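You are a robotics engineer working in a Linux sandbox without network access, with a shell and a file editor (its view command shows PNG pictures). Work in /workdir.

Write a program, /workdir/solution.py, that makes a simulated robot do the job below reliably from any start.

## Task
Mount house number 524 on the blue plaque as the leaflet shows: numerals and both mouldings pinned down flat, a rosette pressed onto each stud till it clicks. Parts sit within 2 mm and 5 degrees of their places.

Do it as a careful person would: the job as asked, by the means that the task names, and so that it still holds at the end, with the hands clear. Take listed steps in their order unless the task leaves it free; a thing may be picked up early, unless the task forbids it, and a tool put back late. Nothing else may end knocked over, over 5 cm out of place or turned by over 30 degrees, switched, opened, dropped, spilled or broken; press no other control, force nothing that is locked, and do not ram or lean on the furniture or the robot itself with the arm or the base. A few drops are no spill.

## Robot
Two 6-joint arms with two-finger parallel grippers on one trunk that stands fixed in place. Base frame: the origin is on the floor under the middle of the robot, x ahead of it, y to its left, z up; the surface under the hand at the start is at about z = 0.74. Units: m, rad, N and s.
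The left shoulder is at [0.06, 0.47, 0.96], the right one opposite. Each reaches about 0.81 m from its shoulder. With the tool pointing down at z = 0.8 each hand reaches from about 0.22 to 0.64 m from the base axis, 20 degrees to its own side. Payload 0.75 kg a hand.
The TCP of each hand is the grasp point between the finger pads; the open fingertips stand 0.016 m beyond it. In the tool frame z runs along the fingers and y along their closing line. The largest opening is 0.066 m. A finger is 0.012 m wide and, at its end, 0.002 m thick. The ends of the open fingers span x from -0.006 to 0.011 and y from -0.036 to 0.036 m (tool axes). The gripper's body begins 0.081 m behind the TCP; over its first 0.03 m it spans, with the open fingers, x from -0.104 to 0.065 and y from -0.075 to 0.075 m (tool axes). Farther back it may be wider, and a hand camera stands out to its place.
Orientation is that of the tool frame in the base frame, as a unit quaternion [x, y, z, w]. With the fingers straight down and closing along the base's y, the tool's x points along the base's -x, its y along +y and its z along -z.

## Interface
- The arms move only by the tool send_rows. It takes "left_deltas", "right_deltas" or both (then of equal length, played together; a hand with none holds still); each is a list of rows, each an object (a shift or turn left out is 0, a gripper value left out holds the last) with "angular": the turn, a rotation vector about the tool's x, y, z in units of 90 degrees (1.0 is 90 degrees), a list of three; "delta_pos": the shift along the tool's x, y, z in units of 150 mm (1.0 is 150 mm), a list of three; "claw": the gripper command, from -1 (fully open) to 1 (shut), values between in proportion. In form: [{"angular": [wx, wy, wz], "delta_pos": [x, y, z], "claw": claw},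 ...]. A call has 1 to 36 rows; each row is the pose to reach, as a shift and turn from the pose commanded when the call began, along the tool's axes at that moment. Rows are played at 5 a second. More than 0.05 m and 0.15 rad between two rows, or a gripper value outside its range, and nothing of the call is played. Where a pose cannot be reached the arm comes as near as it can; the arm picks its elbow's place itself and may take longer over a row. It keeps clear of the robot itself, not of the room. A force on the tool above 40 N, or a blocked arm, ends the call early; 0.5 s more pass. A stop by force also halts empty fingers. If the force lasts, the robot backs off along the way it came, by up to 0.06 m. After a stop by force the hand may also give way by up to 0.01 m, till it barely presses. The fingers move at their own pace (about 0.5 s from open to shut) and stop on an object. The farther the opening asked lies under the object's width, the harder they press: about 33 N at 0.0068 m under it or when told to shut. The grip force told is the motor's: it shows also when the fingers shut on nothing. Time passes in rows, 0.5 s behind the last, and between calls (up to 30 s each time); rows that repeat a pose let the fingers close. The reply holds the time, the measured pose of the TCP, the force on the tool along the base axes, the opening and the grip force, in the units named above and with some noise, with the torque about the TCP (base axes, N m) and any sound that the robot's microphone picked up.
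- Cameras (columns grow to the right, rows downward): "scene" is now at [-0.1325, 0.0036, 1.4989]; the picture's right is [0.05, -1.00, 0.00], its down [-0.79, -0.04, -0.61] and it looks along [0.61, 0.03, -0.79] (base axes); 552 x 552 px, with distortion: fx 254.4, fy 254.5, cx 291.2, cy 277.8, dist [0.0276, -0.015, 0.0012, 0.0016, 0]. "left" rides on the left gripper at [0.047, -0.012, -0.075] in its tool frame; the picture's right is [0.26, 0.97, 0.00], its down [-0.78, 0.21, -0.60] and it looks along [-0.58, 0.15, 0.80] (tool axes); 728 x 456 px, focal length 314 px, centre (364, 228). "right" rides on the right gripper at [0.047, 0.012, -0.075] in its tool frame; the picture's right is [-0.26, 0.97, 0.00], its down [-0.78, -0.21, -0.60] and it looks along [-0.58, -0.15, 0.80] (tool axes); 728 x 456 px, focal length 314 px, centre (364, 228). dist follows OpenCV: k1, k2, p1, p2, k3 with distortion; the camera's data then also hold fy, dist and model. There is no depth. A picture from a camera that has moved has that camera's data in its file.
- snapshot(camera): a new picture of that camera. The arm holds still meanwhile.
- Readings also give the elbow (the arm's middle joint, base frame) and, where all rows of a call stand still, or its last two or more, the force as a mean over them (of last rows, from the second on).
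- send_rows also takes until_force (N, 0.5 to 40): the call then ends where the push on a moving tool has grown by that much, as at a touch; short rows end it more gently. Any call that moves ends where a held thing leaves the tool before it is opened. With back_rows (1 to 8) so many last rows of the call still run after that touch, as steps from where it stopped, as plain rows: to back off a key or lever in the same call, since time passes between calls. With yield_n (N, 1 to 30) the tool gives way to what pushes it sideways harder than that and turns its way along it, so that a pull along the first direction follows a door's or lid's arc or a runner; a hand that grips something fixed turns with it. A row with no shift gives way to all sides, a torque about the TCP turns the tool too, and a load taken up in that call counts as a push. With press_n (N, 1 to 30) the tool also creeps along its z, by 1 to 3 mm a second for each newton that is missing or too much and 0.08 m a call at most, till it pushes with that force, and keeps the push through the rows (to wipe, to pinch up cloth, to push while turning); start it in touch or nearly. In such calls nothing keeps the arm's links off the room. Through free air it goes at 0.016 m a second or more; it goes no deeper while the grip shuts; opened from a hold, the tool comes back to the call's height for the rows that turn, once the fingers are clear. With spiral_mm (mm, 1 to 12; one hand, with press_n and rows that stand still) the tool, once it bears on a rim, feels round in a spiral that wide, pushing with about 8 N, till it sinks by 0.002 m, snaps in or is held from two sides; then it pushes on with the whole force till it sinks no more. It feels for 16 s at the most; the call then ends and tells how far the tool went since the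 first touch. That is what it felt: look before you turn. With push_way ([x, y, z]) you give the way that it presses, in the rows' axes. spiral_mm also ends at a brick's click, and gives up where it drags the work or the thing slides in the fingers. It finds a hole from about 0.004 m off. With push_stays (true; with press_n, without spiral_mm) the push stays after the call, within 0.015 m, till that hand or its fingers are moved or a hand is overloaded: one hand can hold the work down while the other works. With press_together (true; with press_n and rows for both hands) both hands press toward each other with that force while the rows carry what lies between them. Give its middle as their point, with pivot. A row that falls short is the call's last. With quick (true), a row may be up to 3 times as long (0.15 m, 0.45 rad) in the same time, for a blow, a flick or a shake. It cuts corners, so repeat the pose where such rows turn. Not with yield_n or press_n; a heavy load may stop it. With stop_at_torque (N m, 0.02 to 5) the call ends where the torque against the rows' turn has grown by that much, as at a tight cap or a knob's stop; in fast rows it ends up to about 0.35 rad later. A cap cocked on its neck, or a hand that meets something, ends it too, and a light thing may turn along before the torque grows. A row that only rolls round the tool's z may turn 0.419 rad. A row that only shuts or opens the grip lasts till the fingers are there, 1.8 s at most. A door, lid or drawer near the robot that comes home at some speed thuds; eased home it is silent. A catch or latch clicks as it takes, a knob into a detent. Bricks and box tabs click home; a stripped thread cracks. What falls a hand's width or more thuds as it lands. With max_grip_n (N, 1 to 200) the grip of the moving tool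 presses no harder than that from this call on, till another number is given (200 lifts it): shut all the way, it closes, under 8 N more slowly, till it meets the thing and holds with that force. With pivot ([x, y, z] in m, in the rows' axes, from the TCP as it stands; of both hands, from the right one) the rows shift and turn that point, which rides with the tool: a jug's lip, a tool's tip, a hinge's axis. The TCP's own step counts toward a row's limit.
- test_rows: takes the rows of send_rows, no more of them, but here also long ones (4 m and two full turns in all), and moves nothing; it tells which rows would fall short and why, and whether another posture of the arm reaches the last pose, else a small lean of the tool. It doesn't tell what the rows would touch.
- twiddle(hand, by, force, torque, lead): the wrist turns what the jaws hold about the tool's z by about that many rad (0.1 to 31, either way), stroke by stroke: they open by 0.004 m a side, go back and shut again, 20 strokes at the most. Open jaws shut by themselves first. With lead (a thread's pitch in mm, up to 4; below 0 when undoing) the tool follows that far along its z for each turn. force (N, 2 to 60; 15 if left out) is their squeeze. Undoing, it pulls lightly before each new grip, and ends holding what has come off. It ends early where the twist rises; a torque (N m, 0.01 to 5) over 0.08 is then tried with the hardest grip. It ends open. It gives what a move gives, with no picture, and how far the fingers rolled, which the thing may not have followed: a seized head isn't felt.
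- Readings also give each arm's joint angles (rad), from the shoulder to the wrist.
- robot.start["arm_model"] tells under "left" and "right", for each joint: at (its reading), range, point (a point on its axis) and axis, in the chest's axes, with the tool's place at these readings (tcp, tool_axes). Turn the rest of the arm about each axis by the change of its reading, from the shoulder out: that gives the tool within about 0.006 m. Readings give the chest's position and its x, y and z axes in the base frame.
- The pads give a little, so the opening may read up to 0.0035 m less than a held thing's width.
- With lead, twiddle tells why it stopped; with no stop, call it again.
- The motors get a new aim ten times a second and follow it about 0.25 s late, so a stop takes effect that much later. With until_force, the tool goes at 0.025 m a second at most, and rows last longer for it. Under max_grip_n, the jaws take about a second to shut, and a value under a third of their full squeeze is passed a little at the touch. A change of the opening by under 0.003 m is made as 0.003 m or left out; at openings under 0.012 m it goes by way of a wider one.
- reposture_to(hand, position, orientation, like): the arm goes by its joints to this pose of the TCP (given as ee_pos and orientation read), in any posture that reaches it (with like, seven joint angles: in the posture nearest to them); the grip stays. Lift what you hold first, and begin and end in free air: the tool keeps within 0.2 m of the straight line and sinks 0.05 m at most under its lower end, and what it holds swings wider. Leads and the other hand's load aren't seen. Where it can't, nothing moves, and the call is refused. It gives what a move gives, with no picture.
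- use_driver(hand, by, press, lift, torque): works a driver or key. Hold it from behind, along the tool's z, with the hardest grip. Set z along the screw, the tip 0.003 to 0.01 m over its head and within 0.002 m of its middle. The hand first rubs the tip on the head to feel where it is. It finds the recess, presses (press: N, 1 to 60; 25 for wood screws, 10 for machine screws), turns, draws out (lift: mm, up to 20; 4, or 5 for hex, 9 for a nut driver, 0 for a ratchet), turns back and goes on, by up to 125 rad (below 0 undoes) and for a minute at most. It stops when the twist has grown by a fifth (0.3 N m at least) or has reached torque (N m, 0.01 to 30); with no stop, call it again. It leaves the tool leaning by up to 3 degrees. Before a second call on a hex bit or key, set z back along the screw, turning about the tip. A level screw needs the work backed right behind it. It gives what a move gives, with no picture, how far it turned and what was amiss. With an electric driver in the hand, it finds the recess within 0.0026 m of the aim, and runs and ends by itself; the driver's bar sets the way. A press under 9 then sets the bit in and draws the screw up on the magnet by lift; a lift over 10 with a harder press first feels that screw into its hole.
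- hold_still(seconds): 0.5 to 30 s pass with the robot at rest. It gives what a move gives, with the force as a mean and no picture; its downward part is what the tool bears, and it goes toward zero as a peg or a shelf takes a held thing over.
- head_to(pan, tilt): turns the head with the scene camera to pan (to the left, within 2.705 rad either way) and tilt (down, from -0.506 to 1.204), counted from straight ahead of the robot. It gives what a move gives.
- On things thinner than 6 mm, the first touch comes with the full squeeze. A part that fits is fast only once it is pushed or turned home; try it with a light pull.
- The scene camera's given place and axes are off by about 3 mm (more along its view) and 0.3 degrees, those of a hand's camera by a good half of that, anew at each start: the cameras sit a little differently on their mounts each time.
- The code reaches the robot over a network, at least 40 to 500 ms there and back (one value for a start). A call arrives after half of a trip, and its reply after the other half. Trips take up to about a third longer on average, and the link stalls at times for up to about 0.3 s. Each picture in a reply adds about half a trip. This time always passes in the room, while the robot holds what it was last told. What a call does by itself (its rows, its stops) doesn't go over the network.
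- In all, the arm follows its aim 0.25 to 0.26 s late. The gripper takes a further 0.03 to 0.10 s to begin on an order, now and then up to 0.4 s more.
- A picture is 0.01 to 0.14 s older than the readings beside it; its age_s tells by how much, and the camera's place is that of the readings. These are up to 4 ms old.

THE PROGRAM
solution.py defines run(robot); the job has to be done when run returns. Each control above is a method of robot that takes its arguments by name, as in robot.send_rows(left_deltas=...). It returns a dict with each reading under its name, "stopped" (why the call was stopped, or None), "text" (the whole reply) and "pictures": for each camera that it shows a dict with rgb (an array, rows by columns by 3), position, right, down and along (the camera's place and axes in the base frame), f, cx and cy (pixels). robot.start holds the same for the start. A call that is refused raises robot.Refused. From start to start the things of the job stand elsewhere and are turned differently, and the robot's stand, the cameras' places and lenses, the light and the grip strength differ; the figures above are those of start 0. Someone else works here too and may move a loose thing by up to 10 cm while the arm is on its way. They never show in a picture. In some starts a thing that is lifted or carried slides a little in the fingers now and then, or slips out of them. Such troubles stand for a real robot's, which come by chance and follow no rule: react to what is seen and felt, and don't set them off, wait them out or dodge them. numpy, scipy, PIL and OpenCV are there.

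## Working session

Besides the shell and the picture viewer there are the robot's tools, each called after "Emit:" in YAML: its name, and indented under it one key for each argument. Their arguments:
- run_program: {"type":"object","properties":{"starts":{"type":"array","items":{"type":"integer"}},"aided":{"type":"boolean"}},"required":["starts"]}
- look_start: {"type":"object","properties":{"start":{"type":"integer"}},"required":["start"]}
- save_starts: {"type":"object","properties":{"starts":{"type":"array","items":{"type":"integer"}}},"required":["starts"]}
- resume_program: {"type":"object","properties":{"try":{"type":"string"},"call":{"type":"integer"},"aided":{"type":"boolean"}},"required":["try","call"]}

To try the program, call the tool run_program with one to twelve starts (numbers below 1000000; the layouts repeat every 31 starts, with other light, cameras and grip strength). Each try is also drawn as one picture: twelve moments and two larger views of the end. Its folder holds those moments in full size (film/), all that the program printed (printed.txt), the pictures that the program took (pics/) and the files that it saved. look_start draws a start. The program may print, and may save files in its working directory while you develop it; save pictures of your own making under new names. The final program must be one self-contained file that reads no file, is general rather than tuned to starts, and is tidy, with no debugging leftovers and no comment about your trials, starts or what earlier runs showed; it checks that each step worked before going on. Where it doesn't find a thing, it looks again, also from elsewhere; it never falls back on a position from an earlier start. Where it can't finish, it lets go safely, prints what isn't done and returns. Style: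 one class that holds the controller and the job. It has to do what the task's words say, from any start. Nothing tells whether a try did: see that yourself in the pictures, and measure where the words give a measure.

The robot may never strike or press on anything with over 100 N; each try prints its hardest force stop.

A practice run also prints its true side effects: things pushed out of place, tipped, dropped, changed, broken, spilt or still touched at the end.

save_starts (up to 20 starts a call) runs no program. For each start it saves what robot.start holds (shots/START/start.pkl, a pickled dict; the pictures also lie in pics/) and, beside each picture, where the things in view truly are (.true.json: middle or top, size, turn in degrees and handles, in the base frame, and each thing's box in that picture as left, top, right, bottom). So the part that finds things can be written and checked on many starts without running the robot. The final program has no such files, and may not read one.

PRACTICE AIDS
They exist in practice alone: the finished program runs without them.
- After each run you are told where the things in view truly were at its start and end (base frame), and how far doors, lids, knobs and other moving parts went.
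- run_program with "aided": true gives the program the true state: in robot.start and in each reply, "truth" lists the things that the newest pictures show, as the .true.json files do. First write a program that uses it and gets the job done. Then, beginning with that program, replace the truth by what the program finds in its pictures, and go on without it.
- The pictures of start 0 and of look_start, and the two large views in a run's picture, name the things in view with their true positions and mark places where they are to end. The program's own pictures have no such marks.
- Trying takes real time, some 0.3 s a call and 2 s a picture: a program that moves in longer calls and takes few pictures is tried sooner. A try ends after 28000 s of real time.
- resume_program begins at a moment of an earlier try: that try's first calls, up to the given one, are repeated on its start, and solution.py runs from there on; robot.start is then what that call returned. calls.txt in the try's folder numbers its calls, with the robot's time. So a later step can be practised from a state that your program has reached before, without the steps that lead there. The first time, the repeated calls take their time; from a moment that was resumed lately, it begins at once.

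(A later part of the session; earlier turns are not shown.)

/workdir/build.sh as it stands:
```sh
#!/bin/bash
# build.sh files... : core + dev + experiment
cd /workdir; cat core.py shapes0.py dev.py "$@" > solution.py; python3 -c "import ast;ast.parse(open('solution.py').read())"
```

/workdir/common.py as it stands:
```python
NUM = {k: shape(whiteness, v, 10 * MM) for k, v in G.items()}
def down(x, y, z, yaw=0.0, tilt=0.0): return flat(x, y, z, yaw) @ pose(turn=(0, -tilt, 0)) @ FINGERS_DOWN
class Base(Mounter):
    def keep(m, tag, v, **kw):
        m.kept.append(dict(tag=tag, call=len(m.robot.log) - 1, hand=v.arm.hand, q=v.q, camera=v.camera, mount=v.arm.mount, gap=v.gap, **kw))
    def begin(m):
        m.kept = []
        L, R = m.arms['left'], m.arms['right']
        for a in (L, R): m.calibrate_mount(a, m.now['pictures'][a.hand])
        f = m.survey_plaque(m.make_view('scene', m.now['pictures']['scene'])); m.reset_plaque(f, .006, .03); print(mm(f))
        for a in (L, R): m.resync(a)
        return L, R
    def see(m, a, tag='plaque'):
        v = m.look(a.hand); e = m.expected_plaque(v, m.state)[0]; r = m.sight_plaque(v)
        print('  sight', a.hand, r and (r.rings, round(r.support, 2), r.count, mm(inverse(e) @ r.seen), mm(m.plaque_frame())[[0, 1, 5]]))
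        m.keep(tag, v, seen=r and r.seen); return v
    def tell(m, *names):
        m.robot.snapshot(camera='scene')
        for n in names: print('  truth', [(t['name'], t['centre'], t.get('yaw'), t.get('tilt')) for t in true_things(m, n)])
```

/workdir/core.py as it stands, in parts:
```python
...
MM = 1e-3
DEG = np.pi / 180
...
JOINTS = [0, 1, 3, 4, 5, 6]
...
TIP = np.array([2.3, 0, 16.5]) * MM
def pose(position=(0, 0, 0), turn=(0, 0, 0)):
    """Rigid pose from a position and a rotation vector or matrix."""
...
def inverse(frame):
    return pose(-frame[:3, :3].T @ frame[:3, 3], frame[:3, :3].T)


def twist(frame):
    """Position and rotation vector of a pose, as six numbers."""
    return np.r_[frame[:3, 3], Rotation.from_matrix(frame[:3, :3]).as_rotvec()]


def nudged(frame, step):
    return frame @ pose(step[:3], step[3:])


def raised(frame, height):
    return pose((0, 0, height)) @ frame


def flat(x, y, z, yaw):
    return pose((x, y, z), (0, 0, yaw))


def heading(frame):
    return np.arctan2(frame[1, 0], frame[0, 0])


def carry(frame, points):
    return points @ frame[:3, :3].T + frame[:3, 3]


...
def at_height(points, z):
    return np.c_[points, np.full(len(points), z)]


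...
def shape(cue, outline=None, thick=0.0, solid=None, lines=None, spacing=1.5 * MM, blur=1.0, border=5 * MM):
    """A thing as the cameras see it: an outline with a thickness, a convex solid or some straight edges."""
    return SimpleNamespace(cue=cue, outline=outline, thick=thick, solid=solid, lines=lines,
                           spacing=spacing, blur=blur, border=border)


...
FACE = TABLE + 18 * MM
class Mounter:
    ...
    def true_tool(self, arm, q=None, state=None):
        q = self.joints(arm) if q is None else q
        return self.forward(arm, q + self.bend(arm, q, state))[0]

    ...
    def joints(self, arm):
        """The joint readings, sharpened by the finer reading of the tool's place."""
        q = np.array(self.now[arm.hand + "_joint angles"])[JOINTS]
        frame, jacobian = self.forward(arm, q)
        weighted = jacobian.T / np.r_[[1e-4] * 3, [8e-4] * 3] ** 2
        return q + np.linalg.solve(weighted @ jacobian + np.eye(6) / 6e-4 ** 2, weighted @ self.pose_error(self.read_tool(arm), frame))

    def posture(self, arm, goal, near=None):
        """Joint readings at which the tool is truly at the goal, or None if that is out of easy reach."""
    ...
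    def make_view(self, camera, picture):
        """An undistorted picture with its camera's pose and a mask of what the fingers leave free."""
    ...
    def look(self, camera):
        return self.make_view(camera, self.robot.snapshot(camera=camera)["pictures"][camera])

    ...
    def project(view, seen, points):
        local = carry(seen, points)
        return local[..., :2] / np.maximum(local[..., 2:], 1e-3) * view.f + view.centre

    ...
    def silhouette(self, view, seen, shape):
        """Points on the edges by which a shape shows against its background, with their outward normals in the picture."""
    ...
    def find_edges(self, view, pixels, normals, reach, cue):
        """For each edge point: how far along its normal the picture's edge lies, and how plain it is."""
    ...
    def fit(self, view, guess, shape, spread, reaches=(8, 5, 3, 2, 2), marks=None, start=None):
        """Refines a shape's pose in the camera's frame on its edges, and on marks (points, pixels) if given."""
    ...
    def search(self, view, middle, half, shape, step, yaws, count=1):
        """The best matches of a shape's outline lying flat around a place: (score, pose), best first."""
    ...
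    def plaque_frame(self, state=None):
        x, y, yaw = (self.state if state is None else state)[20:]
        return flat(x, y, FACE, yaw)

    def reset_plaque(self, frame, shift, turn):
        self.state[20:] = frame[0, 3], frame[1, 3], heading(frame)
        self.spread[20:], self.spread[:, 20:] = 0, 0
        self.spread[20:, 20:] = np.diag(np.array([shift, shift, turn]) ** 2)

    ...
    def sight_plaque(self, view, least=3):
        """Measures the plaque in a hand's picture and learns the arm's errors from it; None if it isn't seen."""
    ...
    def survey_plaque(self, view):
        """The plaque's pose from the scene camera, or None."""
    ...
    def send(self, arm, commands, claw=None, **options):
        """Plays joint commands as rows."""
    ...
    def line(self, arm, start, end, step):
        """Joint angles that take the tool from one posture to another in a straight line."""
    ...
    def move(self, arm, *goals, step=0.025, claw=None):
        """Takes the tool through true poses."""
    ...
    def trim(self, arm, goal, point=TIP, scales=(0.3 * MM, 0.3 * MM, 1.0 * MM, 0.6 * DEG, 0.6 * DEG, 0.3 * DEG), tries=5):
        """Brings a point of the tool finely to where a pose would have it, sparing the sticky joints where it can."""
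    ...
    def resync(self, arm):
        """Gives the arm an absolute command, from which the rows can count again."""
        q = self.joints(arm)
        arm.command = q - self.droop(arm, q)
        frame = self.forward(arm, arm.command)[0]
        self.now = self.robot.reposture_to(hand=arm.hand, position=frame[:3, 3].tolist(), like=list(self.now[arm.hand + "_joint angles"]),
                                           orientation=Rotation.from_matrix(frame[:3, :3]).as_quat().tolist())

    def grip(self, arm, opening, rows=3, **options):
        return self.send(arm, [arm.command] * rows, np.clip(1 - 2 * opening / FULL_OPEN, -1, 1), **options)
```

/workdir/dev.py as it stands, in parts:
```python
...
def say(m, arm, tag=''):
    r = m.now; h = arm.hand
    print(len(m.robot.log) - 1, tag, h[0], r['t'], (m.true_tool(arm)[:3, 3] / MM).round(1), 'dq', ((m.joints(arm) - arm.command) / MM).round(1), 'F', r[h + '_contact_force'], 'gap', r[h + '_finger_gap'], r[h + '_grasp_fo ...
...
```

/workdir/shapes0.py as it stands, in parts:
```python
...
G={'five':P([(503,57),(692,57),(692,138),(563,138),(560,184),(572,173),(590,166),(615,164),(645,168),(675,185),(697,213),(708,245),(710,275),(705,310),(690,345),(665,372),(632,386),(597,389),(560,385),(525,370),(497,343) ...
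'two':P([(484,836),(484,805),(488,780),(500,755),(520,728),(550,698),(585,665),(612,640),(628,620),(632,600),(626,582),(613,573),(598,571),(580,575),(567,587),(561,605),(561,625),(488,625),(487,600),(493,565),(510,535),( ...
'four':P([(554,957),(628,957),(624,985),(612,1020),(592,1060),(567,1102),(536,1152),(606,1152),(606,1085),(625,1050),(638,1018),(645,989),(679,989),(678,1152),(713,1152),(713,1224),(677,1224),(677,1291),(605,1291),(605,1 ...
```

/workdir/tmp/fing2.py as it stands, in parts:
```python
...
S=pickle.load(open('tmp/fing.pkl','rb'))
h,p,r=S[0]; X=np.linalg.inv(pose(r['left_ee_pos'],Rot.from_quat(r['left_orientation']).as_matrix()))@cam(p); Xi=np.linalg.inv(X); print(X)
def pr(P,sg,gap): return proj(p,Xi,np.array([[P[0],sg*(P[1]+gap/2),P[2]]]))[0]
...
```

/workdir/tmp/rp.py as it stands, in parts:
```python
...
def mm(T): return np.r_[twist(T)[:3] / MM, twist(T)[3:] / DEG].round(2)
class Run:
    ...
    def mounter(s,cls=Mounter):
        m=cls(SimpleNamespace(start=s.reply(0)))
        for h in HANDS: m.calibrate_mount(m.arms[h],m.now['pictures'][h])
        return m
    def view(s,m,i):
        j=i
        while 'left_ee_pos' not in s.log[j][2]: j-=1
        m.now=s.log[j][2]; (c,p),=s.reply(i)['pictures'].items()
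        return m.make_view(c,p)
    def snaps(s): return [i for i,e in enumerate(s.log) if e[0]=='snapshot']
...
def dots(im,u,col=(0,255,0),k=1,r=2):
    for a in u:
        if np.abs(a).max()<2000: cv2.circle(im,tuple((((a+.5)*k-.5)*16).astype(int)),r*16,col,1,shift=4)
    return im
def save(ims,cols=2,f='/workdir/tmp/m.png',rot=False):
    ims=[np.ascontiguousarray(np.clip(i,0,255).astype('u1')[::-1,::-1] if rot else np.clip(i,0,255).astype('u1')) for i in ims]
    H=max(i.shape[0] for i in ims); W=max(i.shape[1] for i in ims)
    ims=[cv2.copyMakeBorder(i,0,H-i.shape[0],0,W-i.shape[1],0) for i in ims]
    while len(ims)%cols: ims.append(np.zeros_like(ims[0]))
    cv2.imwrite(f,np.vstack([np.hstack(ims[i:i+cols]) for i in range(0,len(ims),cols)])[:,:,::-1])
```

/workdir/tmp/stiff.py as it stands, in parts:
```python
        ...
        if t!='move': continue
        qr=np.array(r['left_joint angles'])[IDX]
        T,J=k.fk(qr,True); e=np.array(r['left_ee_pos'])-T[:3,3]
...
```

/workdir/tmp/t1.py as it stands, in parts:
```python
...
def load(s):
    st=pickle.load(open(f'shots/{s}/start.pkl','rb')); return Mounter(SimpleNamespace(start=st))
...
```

View /workdir/tmp/m.png

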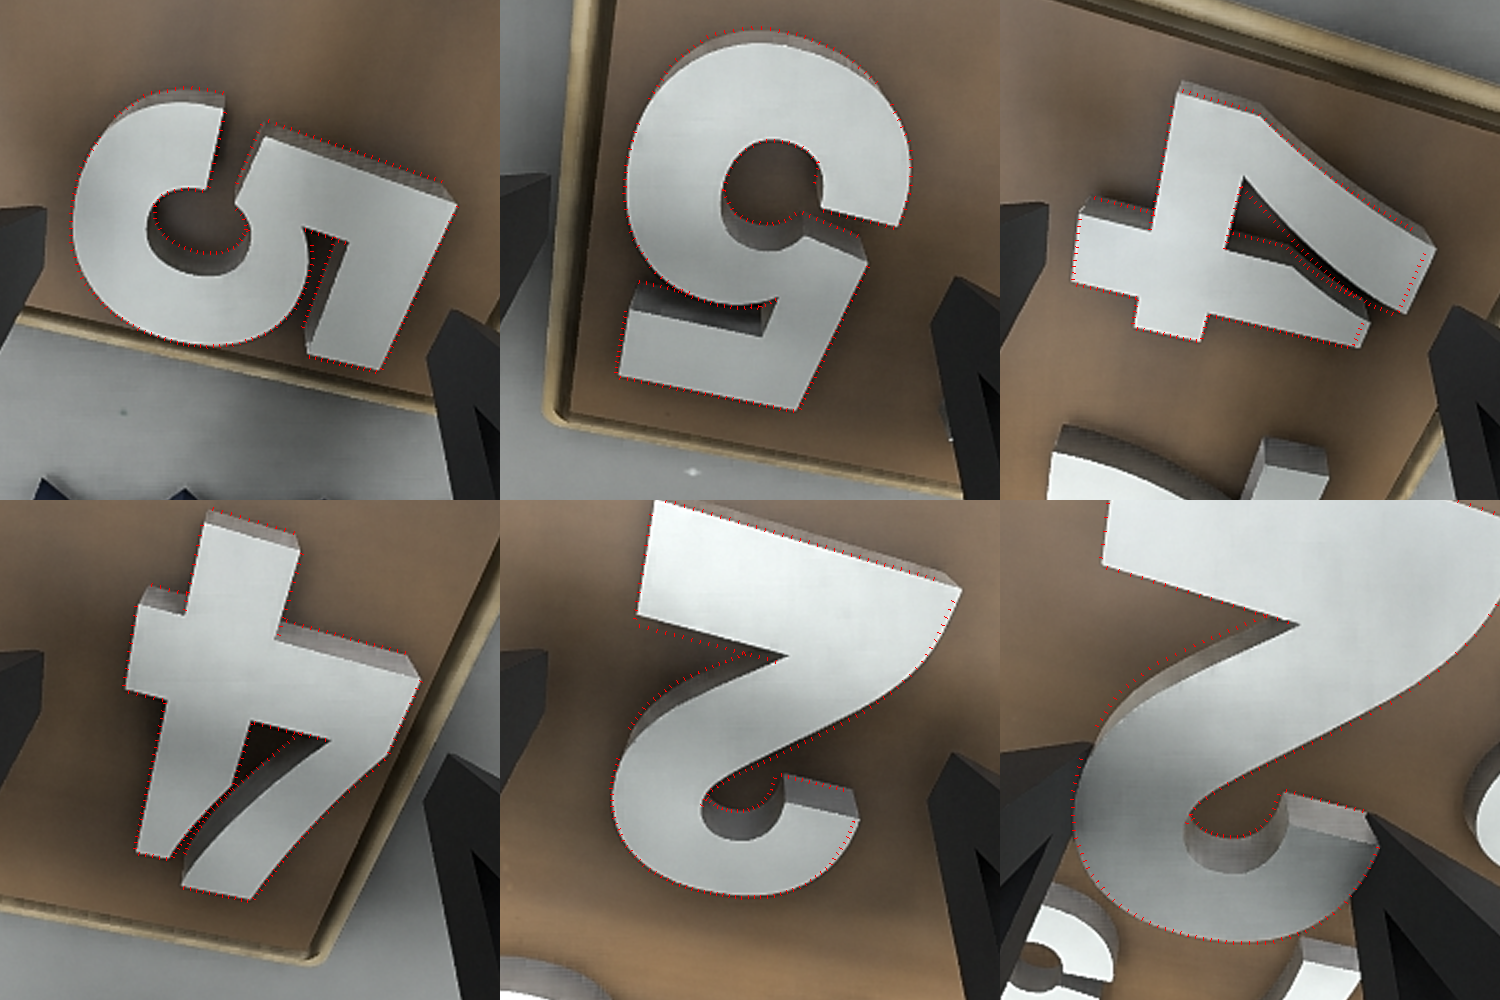

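```bash
cd /workdir/tmp && cat > n2.py <<'E'
from rp import *
from shapes0 import G
from scipy.optimize import least_squares
r=Run(7); m=r.mounter()
f = m.survey_plaque(m.make_view('scene', m.now['pictures']['scene'])); m.reset_plaque(f, .006, .03)
for i in r.snaps()[:4]: m.sight_plaque(r.view(m,i))
out={}; ims=[]
for name in G:
    ks=[k for k in r.kept if k['tag']==name][:7]; vs=[r.view(m,k['call']) for k in ks]; O=G[name].copy()
    T0=np.mean([twist(k['camera']@k['seen']) for k in ks[:1]],0); T0=pose(T0[:3],T0[3:])
    seens=[m.fit(v,k['seen'],shape(whiteness,O,0),[.003]*3+[.01,.01,.03],(8,5,3,2,2)).seen for v,k in zip(vs,ks)]
    for it in range(4):
        sh=shape(whiteness,O,0,spacing=.7e-3); obs=[]
        for v,seen in zip(vs,seens):
            P,u,n=m.silhouette(v,seen,sh); off,pl=m.find_edges(v,u,n,4 if it<2 else 2,whiteness); good=(pl>.3)&(np.abs(off)<3.5)
            P,u,n=P[good],u[good]+off[good,None]*n[good],n[good]
            a=O;b=np.roll(a,-1,0); t=np.clip(((P[:,None,:2]-a)*(b-a)).sum(2)/((b-a)**2).sum(1),0,1); e=np.linalg.norm(P[:,None,:2]-a-t[...,None]*(b-a),axis=2).argmin(1)
            obs.append((e,t[np.arange(len(e)),e],u,n))
        N=len(O)
        def res(x):
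            B=O+x[:2*N].reshape(N,2); o=[x[:2*N]/.0007]; T=nudged(T0,x[2*N:2*N+6])
            for j,(v,seen,(e,t,u,n)) in enumerate(zip(vs,seens,obs)):
                S=nudged(seen,x[2*N+6+6*j:2*N+12+6*j])
                o.append(((m.project(v,S,at_height(B[e]+t[:,None]*(np.roll(B,-1,0)[e]-B[e]),0))-u)*n).sum(1)/.5)
                o.append(twist(inverse(T)@v.camera@S)/np.array([.0006,.0006,.0003,.004,.004,.004]))
            return np.concatenate(o)
        s=least_squares(res,np.zeros(2*N+6+6*len(vs)),loss='soft_l1',x_scale=1e-3,max_nfev=15)
        O=O+s.x[:2*N].reshape(N,2); seens=[nudged(S,s.x[2*N+6+6*j:2*N+12+6*j]) for j,S in enumerate(seens)]; T0=nudged(T0,s.x[2*N:2*N+6])
    print(name,'bbox',(O.min(0)*1e3).round(2),(O.max(0)*1e3).round(2),(np.ptp(O,axis=0)*1e3).round(2))
    for v,S in zip(vs,seens):
        f=m.fit(v,S,shape(whiteness,O,0),[.003]*3+[.01,.01,.03],(3,2,2)); print('  ',round(f.support,2),mm(v.camera@f.seen))
    out[name]=O
    im=np.full((620,460,3),255,'u1'); pts=(O*[8500,-8500]+[230,310]); cv2.polylines(im,[(pts*16).astype(np.int32)],True,(0,0,0),1,cv2.LINE_AA,4); dots(im,pts,(255,0,0)); ims.append(im)
save(ims,3); pickle.dump(out,open('outlines1.pkl','wb'))
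E
time python3 n2.py
```

```text
five bbox [-23.83 -34.17] [23.8  34.62] [47.63 68.79]
   1.0 [547.89 314.99 764.87  -0.12  -0.21 -98.07]
   1.0 [548.24 314.71 764.68  -0.02   0.02 -98.04]
   1.0 [547.3  314.51 764.8   -0.04  -0.37 -98.07]
   1.0 [547.8  314.17 764.42   0.11  -0.1  -98.06]
   0.99 [547.71 315.35 764.64  -0.09  -0.21 -98.04]
two bbox [-23.74 -34.59] [23.73 34.13] [47.47 68.72]
   1.0 [446.12 367.81 765.26  -0.12  -0.19 -98.61]
   1.0 [446.59 367.33 765.14   0.03   0.08 -98.61]
   1.0 [445.82 367.21 765.08  -0.    -0.37 -98.57]
   0.99 [446.15 367.   765.     0.11  -0.14 -98.63]
   1.0 [446.22 367.87 765.1   -0.05  -0.24 -98.58]
   1.0 [445.99 367.98 764.93  -0.01  -0.36 -98.61]
   1.0 [445.47 367.34 765.29  -0.31  -0.57 -98.86]
four bbox [-23.77 -34.22] [23.6  34.41] [47.38 68.62]
   1.0 [572.83 469.03 764.73  -0.38  -0.32 -98.26]
   1.0 [573.52 468.83 764.71  -0.12  -0.16 -98.25]
   1.0 [572.23 468.56 764.73  -0.15  -0.39 -98.24]
   1.0 [572.64 469.46 764.76  -0.29  -0.3  -98.14]
real	0m8.223s
user	0m14.307s
sys	0m0.104s
```

View /workdir/tmp/m.png

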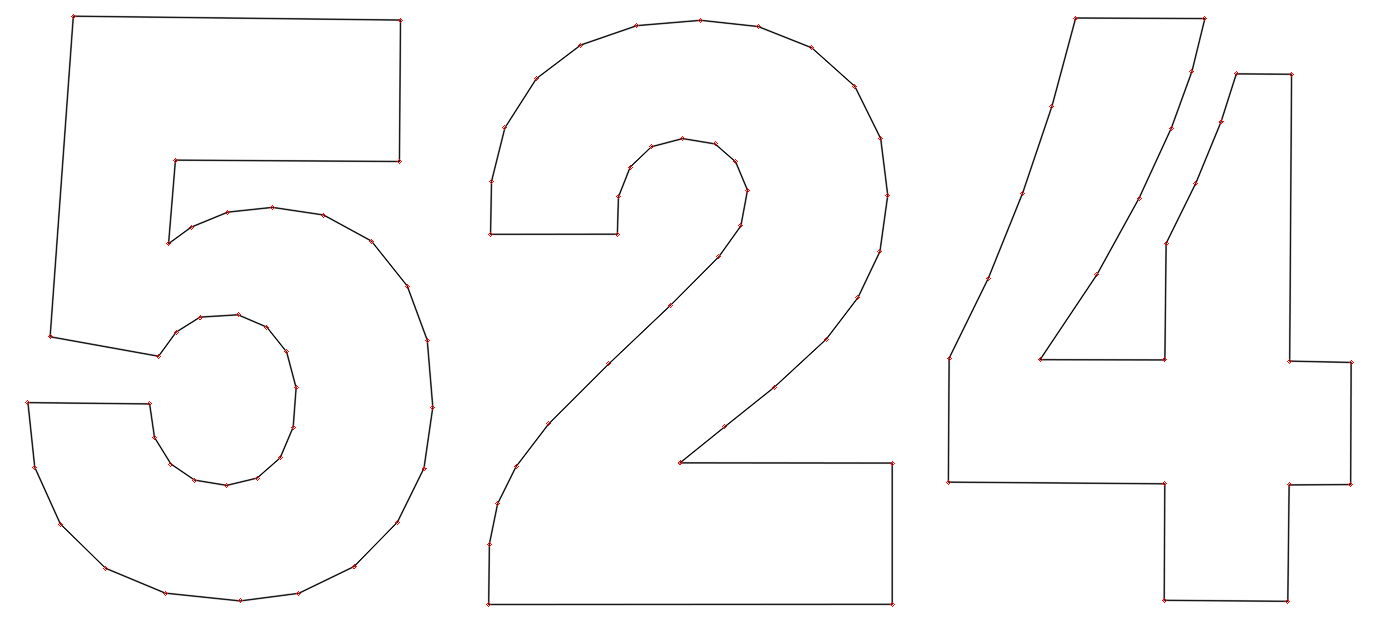

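```bash
cd /workdir && cat > tmp/n3.py <<'E'
from rp import *
O=pickle.load(open('outlines1.pkl','rb')); txt='import numpy as np\nG={\n'
for k,o in O.items():
    d=np.roll(o,-1,0)-o; L=np.linalg.norm(d,axis=1); a=(np.arctan2(d[:,1],d[:,0])+np.pi/4)%(np.pi/2)-np.pi/4
    ok=(np.abs(a)<1.5*DEG)&(L>.012); rot=np.average(a[ok],weights=L[ok]**2)
    o=carry(flat(0,0,0,-rot),at_height(o,0))[:,:2]/1.005; o-=(o.min(0)+o.max(0))/2
    print(k,rot/DEG,np.ptp(o,axis=0)); txt+=f"'{k}':np.array({(o*1e3).round(1).tolist()})*1e-3,\n"
open('../shapes0.py','w').write(txt+'}\n')
E
cp shapes0.py tmp/shapes_hand.py; cd tmp; python3 n3.py; cd ..; sed -i 's/shape(whiteness, v, 10 \* MM)/shape(whiteness, v, 0.0)/' common.py
cat > expD.py <<'E'
class Ex(Base):
    def go(m):
        L, R = m.begin()
        for g in (down(.40, .08, .80, -1.0), down(.45, .3, .83, 0.5)):
            m.move(L, raised(g, .02), g); c0 = L.command.copy(); q0 = m.joints(L)
            unit_ = np.array([.5, 2, 1.5, 1, 1, 1.5]) * 1e-3
            seq = list(range(1, 13)) + list(range(11, -13, -1)) + list(range(-11, 1))
            for k in seq:
                m.send(L, [c0 + unit_ * k]); print(k, m.now['t'], ((m.joints(L) - q0) * 1e3).round(1), ((m.joints(L) - L.command) * 1e3).round(1))
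E
./build.sh common.py expD.py
```

```text
five -0.5626751459918939 [0.04739644 0.06825673]
two 0.01519709835431171 [0.04724222 0.06837562]
four -0.38096564757275253 [0.04710611 0.06814895]
```

Emit:
run_program:
  starts: [1]

```text
start 1: the program ran to its end; ended at 97 s after 100 calls; force stops 0; side effects: none; picture: runs/010_start1/film.png
truly, at the start (base frame, m): blue house plaque middle [0.485, -0.022, 0.752], turned 167.0 degrees; numeral five middle [0.608, 0.274, 0.755], turned -94.0 degrees; numeral two middle [0.501, 0.318, 0.755], turned -94.0 degrees; numeral four middle [0.62, 0.43, 0.755], turned -94.0 degrees; gold moulding middle [0.55, -0.302, 0.755], turned 2.0 degrees; gold moulding middle [0.552, -0.357, 0.755], turned 2.0 degrees; gold rosette middle [0.468, -0.435, 0.75], turned 92.0 degrees; gold rosette middle [0.526, -0.433, 0.75], turned 92.0 degrees; gold rosette middle [0.584, -0.431, 0.75], turned 92.0 degrees; gold rosette middle [0.642, -0.428, 0.75], turned 92.0 degrees; trim tray middle [0.553, -0.372, 0.747], turned -88.0 degrees; orange t-shirt middle [0.497, -0.64, 0.775], its own corners (two of the hem, then the upper outer ends) [[0.416, -0.635, 0.742], [0.492, -0.617, 0.741], [0.513, -0.738, 0.741], [0.436, -0.567, 0.743]], the middle of its top edge [0.589, -0.693, 0.742], 17% lying open
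truly, at the end (base frame, m): blue house plaque middle [0.485, -0.022, 0.752], turned 167.0 degrees; numeral five middle [0.608, 0.274, 0.755], turned -94.0 degrees; numeral two middle [0.501, 0.318, 0.755], turned -94.0 degrees; numeral four middle [0.62, 0.43, 0.755], turned -94.0 degrees; gold moulding middle [0.55, -0.302, 0.755], turned 2.0 degrees; gold moulding middle [0.552, -0.357, 0.755], turned 2.0 degrees; gold rosette middle [0.468, -0.435, 0.75], turned 92.0 degrees; gold rosette middle [0.526, -0.433, 0.75], turned 92.0 degrees; gold rosette middle [0.584, -0.431, 0.75], turned 92.0 degrees; gold rosette middle [0.642, -0.428, 0.75], turned 92.0 degrees; numeral three middle [0.507, 0.402, 0.755], turned -94.0 degrees; numeral tray middle [0.559, 0.356, 0.747], turned -94.0 degrees; numeral seven middle [0.614, 0.352, 0.755], turned -94.0 degrees; trim tray middle [0.553, -0.372, 0.747], turned -88.0 degrees; orange t-shirt middle [0.497, -0.64, 0.775], its own corners (two of the hem, then the upper outer ends) [[0.416, -0.635, 0.742], [0.492, -0.617, 0.741], [0.513, -0.738, 0.741], [0.436, -0.567, 0.743]], the middle of its top edge [0.589, -0.693, 0.742], 17% lying open
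.6  1.6 12.3 10.8 10.7] [ 0.3 14.7  7.6  3.4  1.8 -3.3]
7 69.1 [ 6.7 17.6  1.6 10.8  8.9 11.1] [ 0.9 16.6  9.1  2.9  0.9 -1.4]
6 70.0 [ 6.7 17.7  0.4 10.7 10.1 11.1] [ 1.3 18.7  9.4  3.9  3.1  0. ]
5 70.9 [ 6.3 17.4 -0.2  5.3  6.9 11.8] [ 1.5 20.4 10.3 -0.6  0.8  2.3]
4 71.8 [ 6.  17.3 -0.4  5.6  6.9 12.3] [ 1.7 22.3 11.6  0.7  1.8  4.3]
3 72.6 [ 4.7 16.3  0.2  6.5  5.1 10.4] [ 0.9 23.4 13.7  2.6  1.1  3.9]
2 73.6 [ 3.4 15.6  0.1  5.2 -2.3  1.5] [ 0.1 24.6 15.2  2.3 -5.4 -3.6]
1 74.5 [ 3.6 15.2 -0.2  1.7 -1.9  3.6] [ 0.8 26.2 16.4 -0.2 -4.   0. ]
0 75.5 [ 2.9 15.4 -9.4  1.6  1.8  1.4] [ 0.6 28.4  8.6  0.7  0.7 -0.7]
-1 76.4 [  2.1  15.4 -10.4   2.4   2.2   0.2] [ 0.2 30.5  9.2  2.5  2.1 -0.3]
-2 77.3 [  2.   13.9 -10.6   2.4   0.2   0.2] [ 0.7 30.9 10.4  3.6  1.2  1.2]
-3 78.2 [  2.   12.2 -10.4   2.5  -0.2   0.2] [ 1.2 31.3 12.1  4.7  1.7  2.7]
-4 79.1 [  0.    9.6 -10.9   2.2  -0.1  -1.7] [-0.3 30.7 13.1  5.3  2.8  2.3]
-5 80.0 [  0.5   9.2 -14.3   2.4  -0.7  -9. ] [ 0.7 32.2 11.3  6.5  3.3 -3.5]
-6 80.9 [ -0.7   6.9 -16.6   2.3  -0.3 -10.8] [-0.1 32.  10.4  7.4  4.7 -3.8]
-7 81.8 [ -0.7   5.6 -22.1  -5.1  -1.9  -6.6] [ 0.5 32.6  6.4  1.   4.   1.9]
-8 82.6 [ -0.8   4.3 -22.8  -4.6  -3.5  -6.8] [ 0.9 33.4  7.2  2.5  3.5  3.2]
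-9 83.5 [ -0.6   0.2 -22.2  -5.1  -6.7  -6.6] [ 1.6 31.2  9.3  3.   1.3  4.9]
-10 84.4 [ -0.9  -4.6 -22.5  -5.1  -9.3 -16.1] [ 1.8 28.4 10.6  4.  -0.3 -3.1]
-11 85.3 [ -2.6  -4.7 -22.9  -5.7  -9.  -17.9] [ 0.6 30.3 11.6  4.4  1.  -3.4]
-12 86.2 [ -2.7  -6.9 -23.1  -5.2  -9.1 -19.3] [ 1.  30.1 12.9  5.9  1.8 -3.3]
-11 87.1 [ -2.9  -7.5 -23.4  -6.3 -12.2 -19.2] [ 0.3 27.5 11.1  3.8 -2.3 -4.7]
-10 88.0 [ -2.6  -7.9 -23.5 -10.2 -12.2 -16.4] [ 0.1 25.2  9.5 -1.1 -3.2 -3.4]
-9 88.9 [ -2.7  -8.3 -23.3 -11.8 -12.4  -6.6] [-0.5 22.8  8.3 -3.7 -4.5  4.8]
-8 89.8 [ -1.9  -8.2 -22.9 -11.8  -7.7  -5.1] [-0.3 20.9  7.1 -4.7 -0.7  4.9]
-7 90.7 [ -1.9  -8.4 -22.8 -11.8  -7.5  -5. ] [-0.7 18.6  5.8 -5.7 -1.6  3.5]
-6 91.6 [ -1.9  -8.4 -22.7 -11.5  -7.1  -5.1] [-1.2 16.6  4.3 -6.3 -2.1  1.9]
-5 92.5 [ -1.7  -9.3 -22.4  -7.9  -4.5  -5.1] [-1.5 13.7  3.1 -3.7 -0.6  0.4]
-4 93.4 [ -1.6  -9.3 -22.1  -4.   -4.5  -5.9] [-1.9 11.7  1.9 -0.9 -1.5 -1.9]
-3 94.2 [ -0.8  -8.9 -17.9  -4.1  -5.   -6.3] [-1.7 10.2  4.6 -1.9 -3.1 -3.8]
-2 95.3 [ -0.3  -8.7 -17.4  -1.9  -4.9  -3.7] [-1.6  8.3  3.6 -0.7 -4.  -2.7]
-1 96.3 [  2.   -8.7 -17.2  -3.3  -3.2  -0. ] [ 0.1  6.4  2.3 -3.2 -3.2 -0.5]
0 97.2 [  2.1  -7.7 -17.5  -3.1   1.9  -0. ] [-0.3  5.3  0.6 -4.   0.9 -2. ]
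```

```bash
cd /workdir/tmp && cat > d1.py <<'E'
from rp import *
r=Run(10); m=r.mounter(); L=m.arms['left']
C=[];Q=[]
for n,kw,rep,cmd in r.log[3:]:
    m.now=rep; Q.append(m.joints(L))
lines=[l for l in open(r.dir+'/printed.txt') if l.count('[')==2]
import re
D=np.array([[float(x) for x in re.findall(r'-?\d+\.?\d*',l)] for l in lines])
ims=[]
for half in (D[:48],D[48:]):
    for j in range(6):
        q=half[:,2+j]; c=q-half[:,8+j]; im=np.full((260,260,3),255,'u1'); s=110/max(np.ptp(c)/2,np.ptp(q)/2)
        pts=np.c_[130+(c-c.mean())*s,130-(q-q.mean())*s]; cv2.polylines(im,[(pts*16).astype(np.int32)],False,(0,0,0),1,cv2.LINE_AA,4); dots(im,pts,(255,0,0),r=1)
        cv2.putText(im,f'j{j} cmd +-{np.ptp(c)/2:.0f}',(4,14),0,.45,(0,0,255),1); ims.append(im)
save(ims,6)
print(r.log[10][2]['left_joint angles'],r.log[10][2]['left_ee_pos'],r.log[10][2]['left_orientation'])
E
python3 d1.py
```

```text
[0.853, 0.761, 0.0, 1.292, 0.01, 1.101, -0.143] [0.3963, 0.0814, 0.7976] [0.476, 0.88, -0.002, -0.006]
```

View /workdir/tmp/m.png

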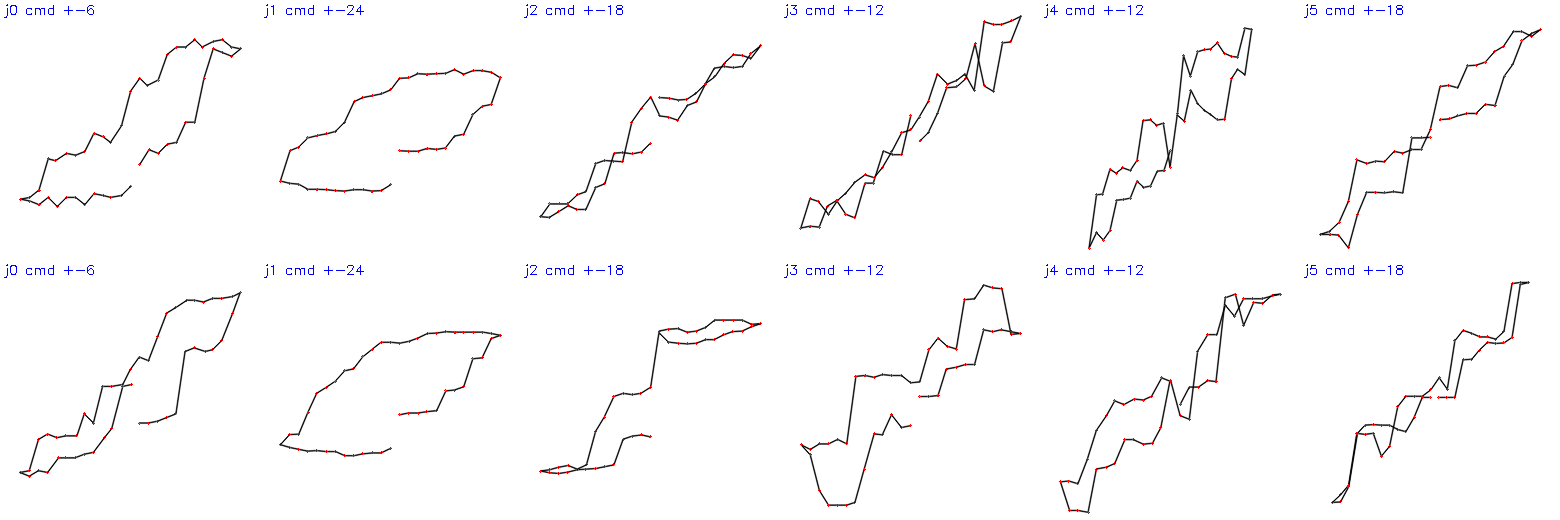

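```bash
cd /workdir && cat >> common.py <<'E'
    def drag0(m, a, stud, to, psi):
        local = down(*stud, .0015, psi) @ pose(-TIP); g = m.plaque_frame() @ local
        m.move(a, raised(g, .05)); m.see(a); m.grip(a, .03); g = m.plaque_frame() @ local
        m.move(a, raised(g, .012), step=.01); m.trim(a, raised(g, .012), tries=1); m.move(a, g, step=.004); m.grip(a, 0, 4); say(m, a, 'stud')
        P = m.plaque_frame(); r = np.array([*stud, 0]); here = carry(P, r); d = (np.array([*to, FACE]) - here) / 20
        for i in range(20):
            rr = P[:3, :3] @ r; yaw = heading(P) + np.cross(rr, d)[2] / (rr @ rr + .17 ** 2); here = here + d
            P = flat(*here, yaw) @ pose(-r)
        g = pose(d * 20) @ g; m.move(a, g, step=.012); m.grip(a, .066); m.move(a, raised(g, .07)); m.reset_plaque(P, .01, .1); print('expect', mm(P))
    def numeral(m, a, name, gy, psi, look):
        m.move(a, look); v = m.look(a.hand); sh = NUM[name]
        sc, T = m.search(v, (.55, .35, .765), (.2, .25), sh, 2 * MM, np.arange(0, 360, 6) * DEG)[0]
        local = down(0, gy, -.007, psi) @ pose(-TIP)
        m.move(a, raised(T @ local, .03)); v = m.look(a.hand)
        r = m.fit(v, inverse(v.camera) @ T, sh, [.005, .005, .005, .02, .02, .08], (14, 10, 8, 5, 3, 2, 2)); T = v.camera @ r.seen
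        g = T @ local; m.move(a, raised(g, .01), step=.008); m.trim(a, raised(g, .01), tries=1); m.move(a, g, step=.004); m.grip(a, 0, 4); say(m, a, 'grip')
        held = inverse(m.true_tool(a)) @ T
        m.move(a, raised(g, .015), step=.005); m.move(a, raised(g, .04)); v = m.look(a.hand)
        r = m.fit(v, inverse(a.mount) @ held, sh, [.002] * 3 + [.03] * 3, (12, 8, 5, 3, 2, 2)); held = a.mount @ r.seen; print('held', r.support, mm(local @ held))
        return held
E
cat > expE.py <<'E'
class Ex(Base):
    def go(m):
        L, R = m.begin()
        for g in [down(.42, .1, .9), down(.47, .13, .85, -1.0), down(.5, .2, .82, -1.57, 0)]:
            m.move(L, g); m.see(L)
        m.drag0(L, (.145, .048), (.28, .2), -np.pi)
        m.move(L, down(.35, .15, .88, -1.0)); m.see(L); m.move(L, down(.38, .12, .84, -1.5)); m.see(L)
        for name, x, gy, off, force in (('four', .07, -.0128, 0, 10), ('two', 0, .012, .0012, 20)):
            held = m.numeral(L, name, gy, 90 * DEG, down(.46, .36, .95))
            def goal(h): return m.plaque_frame() @ pose((x + off, 0, .010 + h)) @ inverse(held)
            m.move(L, goal(.05), goal(.02)); v = m.see(L)
            r = m.fit(v, inverse(L.mount) @ held, NUM[name], [.002] * 3 + [.03] * 3, (5, 3, 2, 2)); print('held', r.support, mm(inverse(held) @ L.mount @ r.seen)); held = L.mount @ r.seen
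            def where(tag): say(m, L, tag); print('    part', mm(inverse(m.plaque_frame() @ pose((x, 0, .01))) @ m.true_tool(L) @ held))
            m.move(L, goal(.013), step=.004); m.trace = []; m.trim(L, goal(.013), tries=3); print(len(m.trace)); where('hover')
            for h in (.009, .006, .003, 0):
                m.move(L, goal(h), step=.002); where(h)
            way = m.true_tool(L)[2, :3] * -1
            m.send(L, [L.command] * 12, press_n=force, push_way=way.tolist()); where('press')
            m.now = m.robot.hold_still(seconds=.5); where('still')
            v = m.look('left'); m.keep(name, v)
            r = m.fit(v, inverse(L.mount) @ held, NUM[name], [.002] * 3 + [.03] * 3, (5, 3, 2, 2)); print('held', r.support, mm(inverse(held) @ L.mount @ r.seen))
            m.grip(L, .066); where('open'); m.send(L, m.line(L, L.command, m.posture(L, goal(.05)), .01)); where('up'); m.resync(L); where('resync')
            v = m.see(L); P = m.plaque_frame() @ pose((x, 0, .01))
            r = m.fit(v, inverse(v.camera) @ P, NUM[name], [.003] * 3 + [.05] * 3, (12, 8, 5, 3, 2, 2)); print('mounted', r.support, mm(inverse(P) @ v.camera @ r.seen))
            m.move(L, raised(goal(.05), .03)); m.tell('blue house plaque', 'numeral ' + name)
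E
./build.sh common.py expE.py
```

```text
(no output)
```

Emit:
run_program:
  starts: [0]
  aided: true

```text
start 0: the program ran to its end; ended at 129 s after 80 calls; force stops 0; side effects: none; picture: runs/011_start0/film.png
truly, at the start (base frame, m): blue house plaque middle [0.549, 0.036, 0.752], turned 90.0 degrees; numeral five middle [0.551, 0.316, 0.755], turned -99.0 degrees; numeral two middle [0.448, 0.369, 0.755], turned -99.0 degrees; numeral four middle [0.575, 0.47, 0.755], turned -99.0 degrees; gold moulding middle [0.567, -0.276, 0.755], turned 9.0 degrees; gold moulding middle [0.575, -0.331, 0.755], turned 9.0 degrees; gold rosette middle [0.5, -0.418, 0.75], turned 99.0 degrees; gold rosette middle [0.558, -0.409, 0.75], turned 99.0 degrees; gold rosette middle [0.615, -0.4, 0.75], turned 99.0 degrees; gold rosette middle [0.673, -0.392, 0.75], turned 99.0 degrees; trim tray middle [0.578, -0.345, 0.747], turned -81.0 degrees; orange t-shirt middle [0.497, -0.59, 0.775], its own corners (two of the hem, then the upper outer ends) [[0.416, -0.585, 0.742], [0.492, -0.567, 0.741], [0.513, -0.688, 0.741], [0.436, -0.517, 0.743]], the middle of its top edge [0.589, -0.643, 0.742], 17% lying open; numeral tray middle [0.509, 0.402, 0.747], turned -99.0 degrees
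truly, at the end (base frame, m): blue house plaque middle [0.549, 0.036, 0.752], turned 90.0 degrees; numeral five middle [0.551, 0.316, 0.755], turned -99.0 degrees; numeral two middle [0.403, 0.091, 0.749], turned 115.0 degrees; numeral four middle [0.366, 0.152, 0.749], turned 118.0 degrees; gold moulding middle [0.567, -0.276, 0.755], turned 9.0 degrees; gold moulding middle [0.575, -0.331, 0.755], turned 9.0 degrees; gold rosette middle [0.5, -0.418, 0.75], turned 99.0 degrees; gold rosette middle [0.558, -0.409, 0.75], turned 99.0 degrees; gold rosette middle [0.615, -0.4, 0.75], turned 99.0 degrees; gold rosette middle [0.673, -0.392, 0.75], turned 99.0 degrees; trim tray middle [0.578, -0.345, 0.747], turned -81.0 degrees; numeral tray middle [0.509, 0.401, 0.747], turned -99.0 degrees; numeral seven middle [0.563, 0.393, 0.755], turned -99.0 degrees; numeral three middle [0.461, 0.452, 0.755], turned -99.0 degrees; orange t-shirt middle [0.497, -0.59, 0.775], its own corners (two of the hem, then the upper outer ends) [[0.416, -0.585, 0.742], [0.492, -0.567, 0.741], [0.513, -0.688, 0.741], [0.436, -0.517, 0.743]], the middle of its top edge [0.589, -0.643, 0.742], 17% lying open; house number leaflet middle [0.801, 0.067, 0.873], turned -83.0 degrees
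rt [ 7.07  1.99 16.54  0.57 -1.82  0.14]
47 resync l 77.5 [363.8 169.2 793.6] dq [-0.  17.3  7.  -0.   0.2  0. ] F [0.9, -0.6, -1.4] gap 0.0659 0.1  
    part [ 7.06  1.98 16.83  0.57 -1.8   0.14]
  sight left None
mounted 0.16091954022988506 [-2.37 -0.48 -0.13  2.48 -1.33  5.86]
  truth [('blue house plaque', [0.549, 0.036, 0.752], 90.0, 0)]
  truth [('numeral four', [0.368, 0.15, 0.749], 120.0, 18)]
58 grip l 96.2 [454.1 368.8 771.7] dq [-0.5 23.7  9.1 -2.7  4.   2.4] F [1.0, 0.5, 0.9] gap 0.0446 33.0  
held 0.9861111111111112 [ 0.43  3.21  3.61  0.86 -0.01  0.01]
  sight left None
held 0.8125 [ 0.03  0.02  0.03 -0.03 -0.3  -0.01]
4
67 hover l 112.7 [384.8  92.9 786.1] dq [-0.1 20.9  8.3 -2.7 -5.1 -0.2] F [-0.3, -0.7, -3.0] gap 0.0446 32.8  
    part [ 0.35 -0.77 12.34  0.19  0.09 -0.09]
68 0.009 l 114.3 [383.6  92.1 783.7] dq [ 2.3 21.4  3.1 -1.4  4.3  3.3] F [-6.3, 6.3, -0.2] gap 0.0446 33.0  
    part [ 0.26  0.73 10.04 -0.07 -0.    0.02]
69 0.006 l 116.0 [383.7  94.5 777.3] dq [-0.8 26.8  5.9 -1.9  3.1  0.2] F [1.6, -1.7, -2.0] gap 0.0446 32.9  
    part [ 2.37 -0.55  3.61 -0.02 -0.41  0.  ]
70 0.003 l 117.4 [381.7  94.3 775. ] dq [ 2.3 21.2 14.1 -1.5 -0.9  1.2] F [-2.8, 2.9, -4.2] gap 0.0446 32.6  
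    part [ 3.18  1.28  1.33 -0.01 -0.33 -0.12]
71 0 l 119.0 [384.   94.6 772.6] dq [-2.9 21.  12.1  2.  -3.6 -7.4] F [-0.7, 0.8, -1.9] gap 0.0446 32.9  
    part [ 2.24 -0.9  -1.09  0.1  -0.03 -0.2 ]
72 press l 122.0 [390.2  88.6 760.7] dq [ -4.8  52.5  -2.5   2.8 -50.5 -12.8] F [-5.3, 8.1, 20.9] gap 0.0439 30.6  
    part [ -6.32  -3.26 -12.97  -0.17   1.66  -0.41]
73 still l 123.0 [390.3  88.4 760.6] dq [ -4.7  52.5  -2.    2.5 -52.5 -12.7] F [-5.1, 7.8, 20.0] gap 0.0439 30.5  
    part [ -6.54  -3.31 -13.07  -0.2    1.74  -0.42]
held 0.9310344827586207 [ 0.88  1.49  3.36 -0.02 -1.5   4.28]
75 open l 124.5 [390.5  86.5 756.2] dq [ -1.9  63.1  -5.5   0.3 -64.2  -3.9] F [-0.8, 2.5, 11.6] gap 0.0659 0.0  
    part [ -8.22  -2.55 -17.41  -0.33   1.99  -0.16]
76 up l 125.9 [378.7  98.1 771.3] dq [  1.1  93.   24.8   0.1 -85.    3.8] F [5.9, -7.4, -6.1] gap 0.0661 0.3  
    part [ 8.11  2.01 -2.5   0.38 -1.84  0.09]
77 resync l 126.7 [378.6  97.9 771.9] dq [-0.2 19.4  7.6  1.7  0.4 -0.4] F [1.7, -3.6, -0.3] gap 0.0661 0.0  
    part [ 7.99  2.17 -1.91  0.46 -1.79  0.13]
  sight left None
mounted 1.0 [-3.9  -2.28 -9.79 -0.21 -1.93 -3.53]
  truth [('blue house plaque', [0.549, 0.036, 0.752], 90.0, 0)]
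  truth [('numeral two', [0.403, 0.091, 0.749], 115.0, 19)]
```

```bash
cd /workdir && head -32 runs/011_start0/printed.txt | cut -c1-200; cd tmp; python3 - <<'E'
from rp import *
r=Run(11)
ims=[]
for i in r.snaps()[2:7]+[r.snaps()[8]]:
    (c,f),=[(c,f) for (j,c),f in r.files.items() if j==i]
    im=cv2.imread(f)[:,:,::-1].copy(); cv2.putText(im,str(i),(5,30),0,1,(255,0,0),2); ims.append(cv2.resize(im,None,fx=.6,fy=.6,interpolation=cv2.INTER_AREA))
save(ims,3)
E
```

```text
[559.56  33.67 758.     0.    -0.    90.28]
  sight left (6, np.float64(0.96), 136, array([10.47, -6.46,  2.54, -0.11,  1.74,  5.64]), array([556.29,  35.48,  91.38]))
  sight left (8, np.float64(0.94), 231, array([-1.28, -1.37, -0.12,  0.05, -0.01,  0.  ]), array([556.73,  36.53,  90.27]))
  sight left (9, np.float64(0.95), 252, array([-0.57, -1.44,  0.1 , -0.05,  0.02,  0.05]), array([556.31,  37.39,  89.84]))
  sight left (8, np.float64(0.95), 256, array([-0.08, -0.63,  0.17, -0.02, -0.03,  0.04]), array([556.76,  37.17,  89.74]))
15 stud l 20.6 [510.8 179.3 780.3] dq [ 1.  12.8 11.8 -3.9 -5.2  2.1] F [1.5, -1.1, -1.0] gap 0.0 25.8  
expect [393.81  98.13 758.     0.     0.   119.85]
  sight left None
  sight left None
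30 grip l 49.2 [559.7 472.5 774.7] dq [-0.5 21.9  6.4 -1.   3.7  0.4] F [-7.5, 0.1, -0.5] gap 0.0459 32.9  
held 0.74 [ 0.2   0.76  0.74  0.24 -0.08 -0.13]
  sight left None
held 0.8466666666666667 [ 0.03  0.03 -0.08  0.05  0.13 -0.05]
2
37 hover l 63.2 [369.  164.4 789.9] dq [ 0.1 18.4  7.  -1.2  0.1  1.4] F [-3.2, 2.9, -1.9] gap 0.0459 33.2  
    part [ 0.07 -0.18 13.07  0.18 -0.01  0.03]
38 0.009 l 64.9 [367.  166.  784.8] dq [ 0.7 18.1 12.5 -1.6  1.7  2.8] F [0.0, -0.7, -3.2] gap 0.0459 32.5  
    part [ 2.44  0.74  7.91  0.04 -0.4   0.06]
39 0.006 l 66.6 [369.1 163.3 781.8] dq [ 0.9 22.2  4.6  0.4 -3.3 -1. ] F [4.5, -5.5, -2.9] gap 0.0459 32.7  
    part [-1.01  0.21  4.9  -0.01  0.11 -0.1 ]
40 0.003 l 68.2 [367.3 165.3 777.2] dq [ 0.8 22.8 10.5  0.1 -2.5  2.2] F [1.9, -2.1, -2.9] gap 0.0459 33.0  
    part [ 1.66  0.85  0.3   0.09 -0.31  0.08]
41 0 l 69.7 [368.4 164.8 775.6] dq [-0.8 21.8  5.9  2.1  1.8 -1.5] F [2.3, -3.0, -2.5] gap 0.0459 32.5  
    part [ 0.65  0.13 -1.24  0.15 -0.21  0.04]
42 press l 72.6 [370.9 162.4 768.1] dq [ -0.8  39.7   4.8   1.3 -29.8  -0.5] F [-4.6, 4.3, 11.2] gap 0.0459 33.1  
    part [-2.74 -0.88 -8.84 -0.1   0.6   0.06]
43 still l 73.7 [371.  162.3 768.1] dq [ -0.8  39.9   4.5   1.3 -30.   -0.5] F [-6.0, 5.2, 10.7] gap 0.0459 33.0  
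    part [-2.85 -0.91 -8.83 -0.1   0.61  0.06]
held 0.9933333333333333 [ 0.   -0.04  0.13 -0.04 -0.17  0.03]
45 open l 75.2 [370.5 162.7 764.2] dq [ -0.9  49.    4.3   1.5 -35.4  -0.6] F [-3.6, 2.2, 4.2] gap 0.0659 0.1  
    part [ -2.26  -0.73 -12.76  -0.04   0.43   0.06]
46 up l 76.8 [363.8 169.2 793.3] dq [ -0.5  66.4  20.3   1.4 -53.6   1.3] F [2.3, -1.3, -6.2] gap 0.0659 0.0  
```

View /workdir/tmp/m.png

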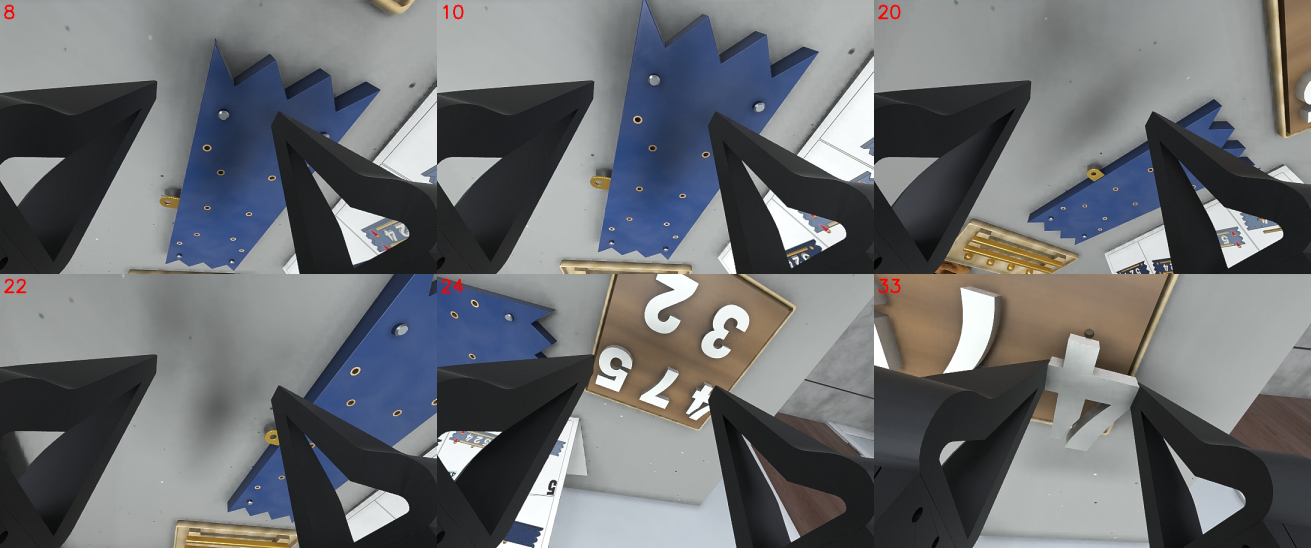

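```bash
cd /workdir && cat > expD.py <<'E'
class Ex(Base):
    def go(m):
        L, R = m.begin(); m.kept = []
        g = down(.40, .08, .82, -1.0)
        m.move(L, raised(g, .02), g); c0 = L.command.copy()
        def do(tag, c, rows=1):
            m.send(L, [c] * rows); m.kept.append((tag, m.now['t'], c.copy(), m.joints(L), np.array(m.now['left_joint angles'])[JOINTS]))
        for k in range(8): do('still', c0)
        for j, u in ((2, 1.5e-3), (4, 1e-3), (0, .5e-3), (1, 2.5e-3)):
            for k in list(range(1, 13)) + list(range(11, -13, -1)) + list(range(-11, 13)) + list(range(11, -1, -1)):
                do(f'j{j}', c0 + np.eye(6)[j] * u * k)
        m.kept = list(m.kept)
E
./build.sh common.py expD.py
```

```text
(no output)
```

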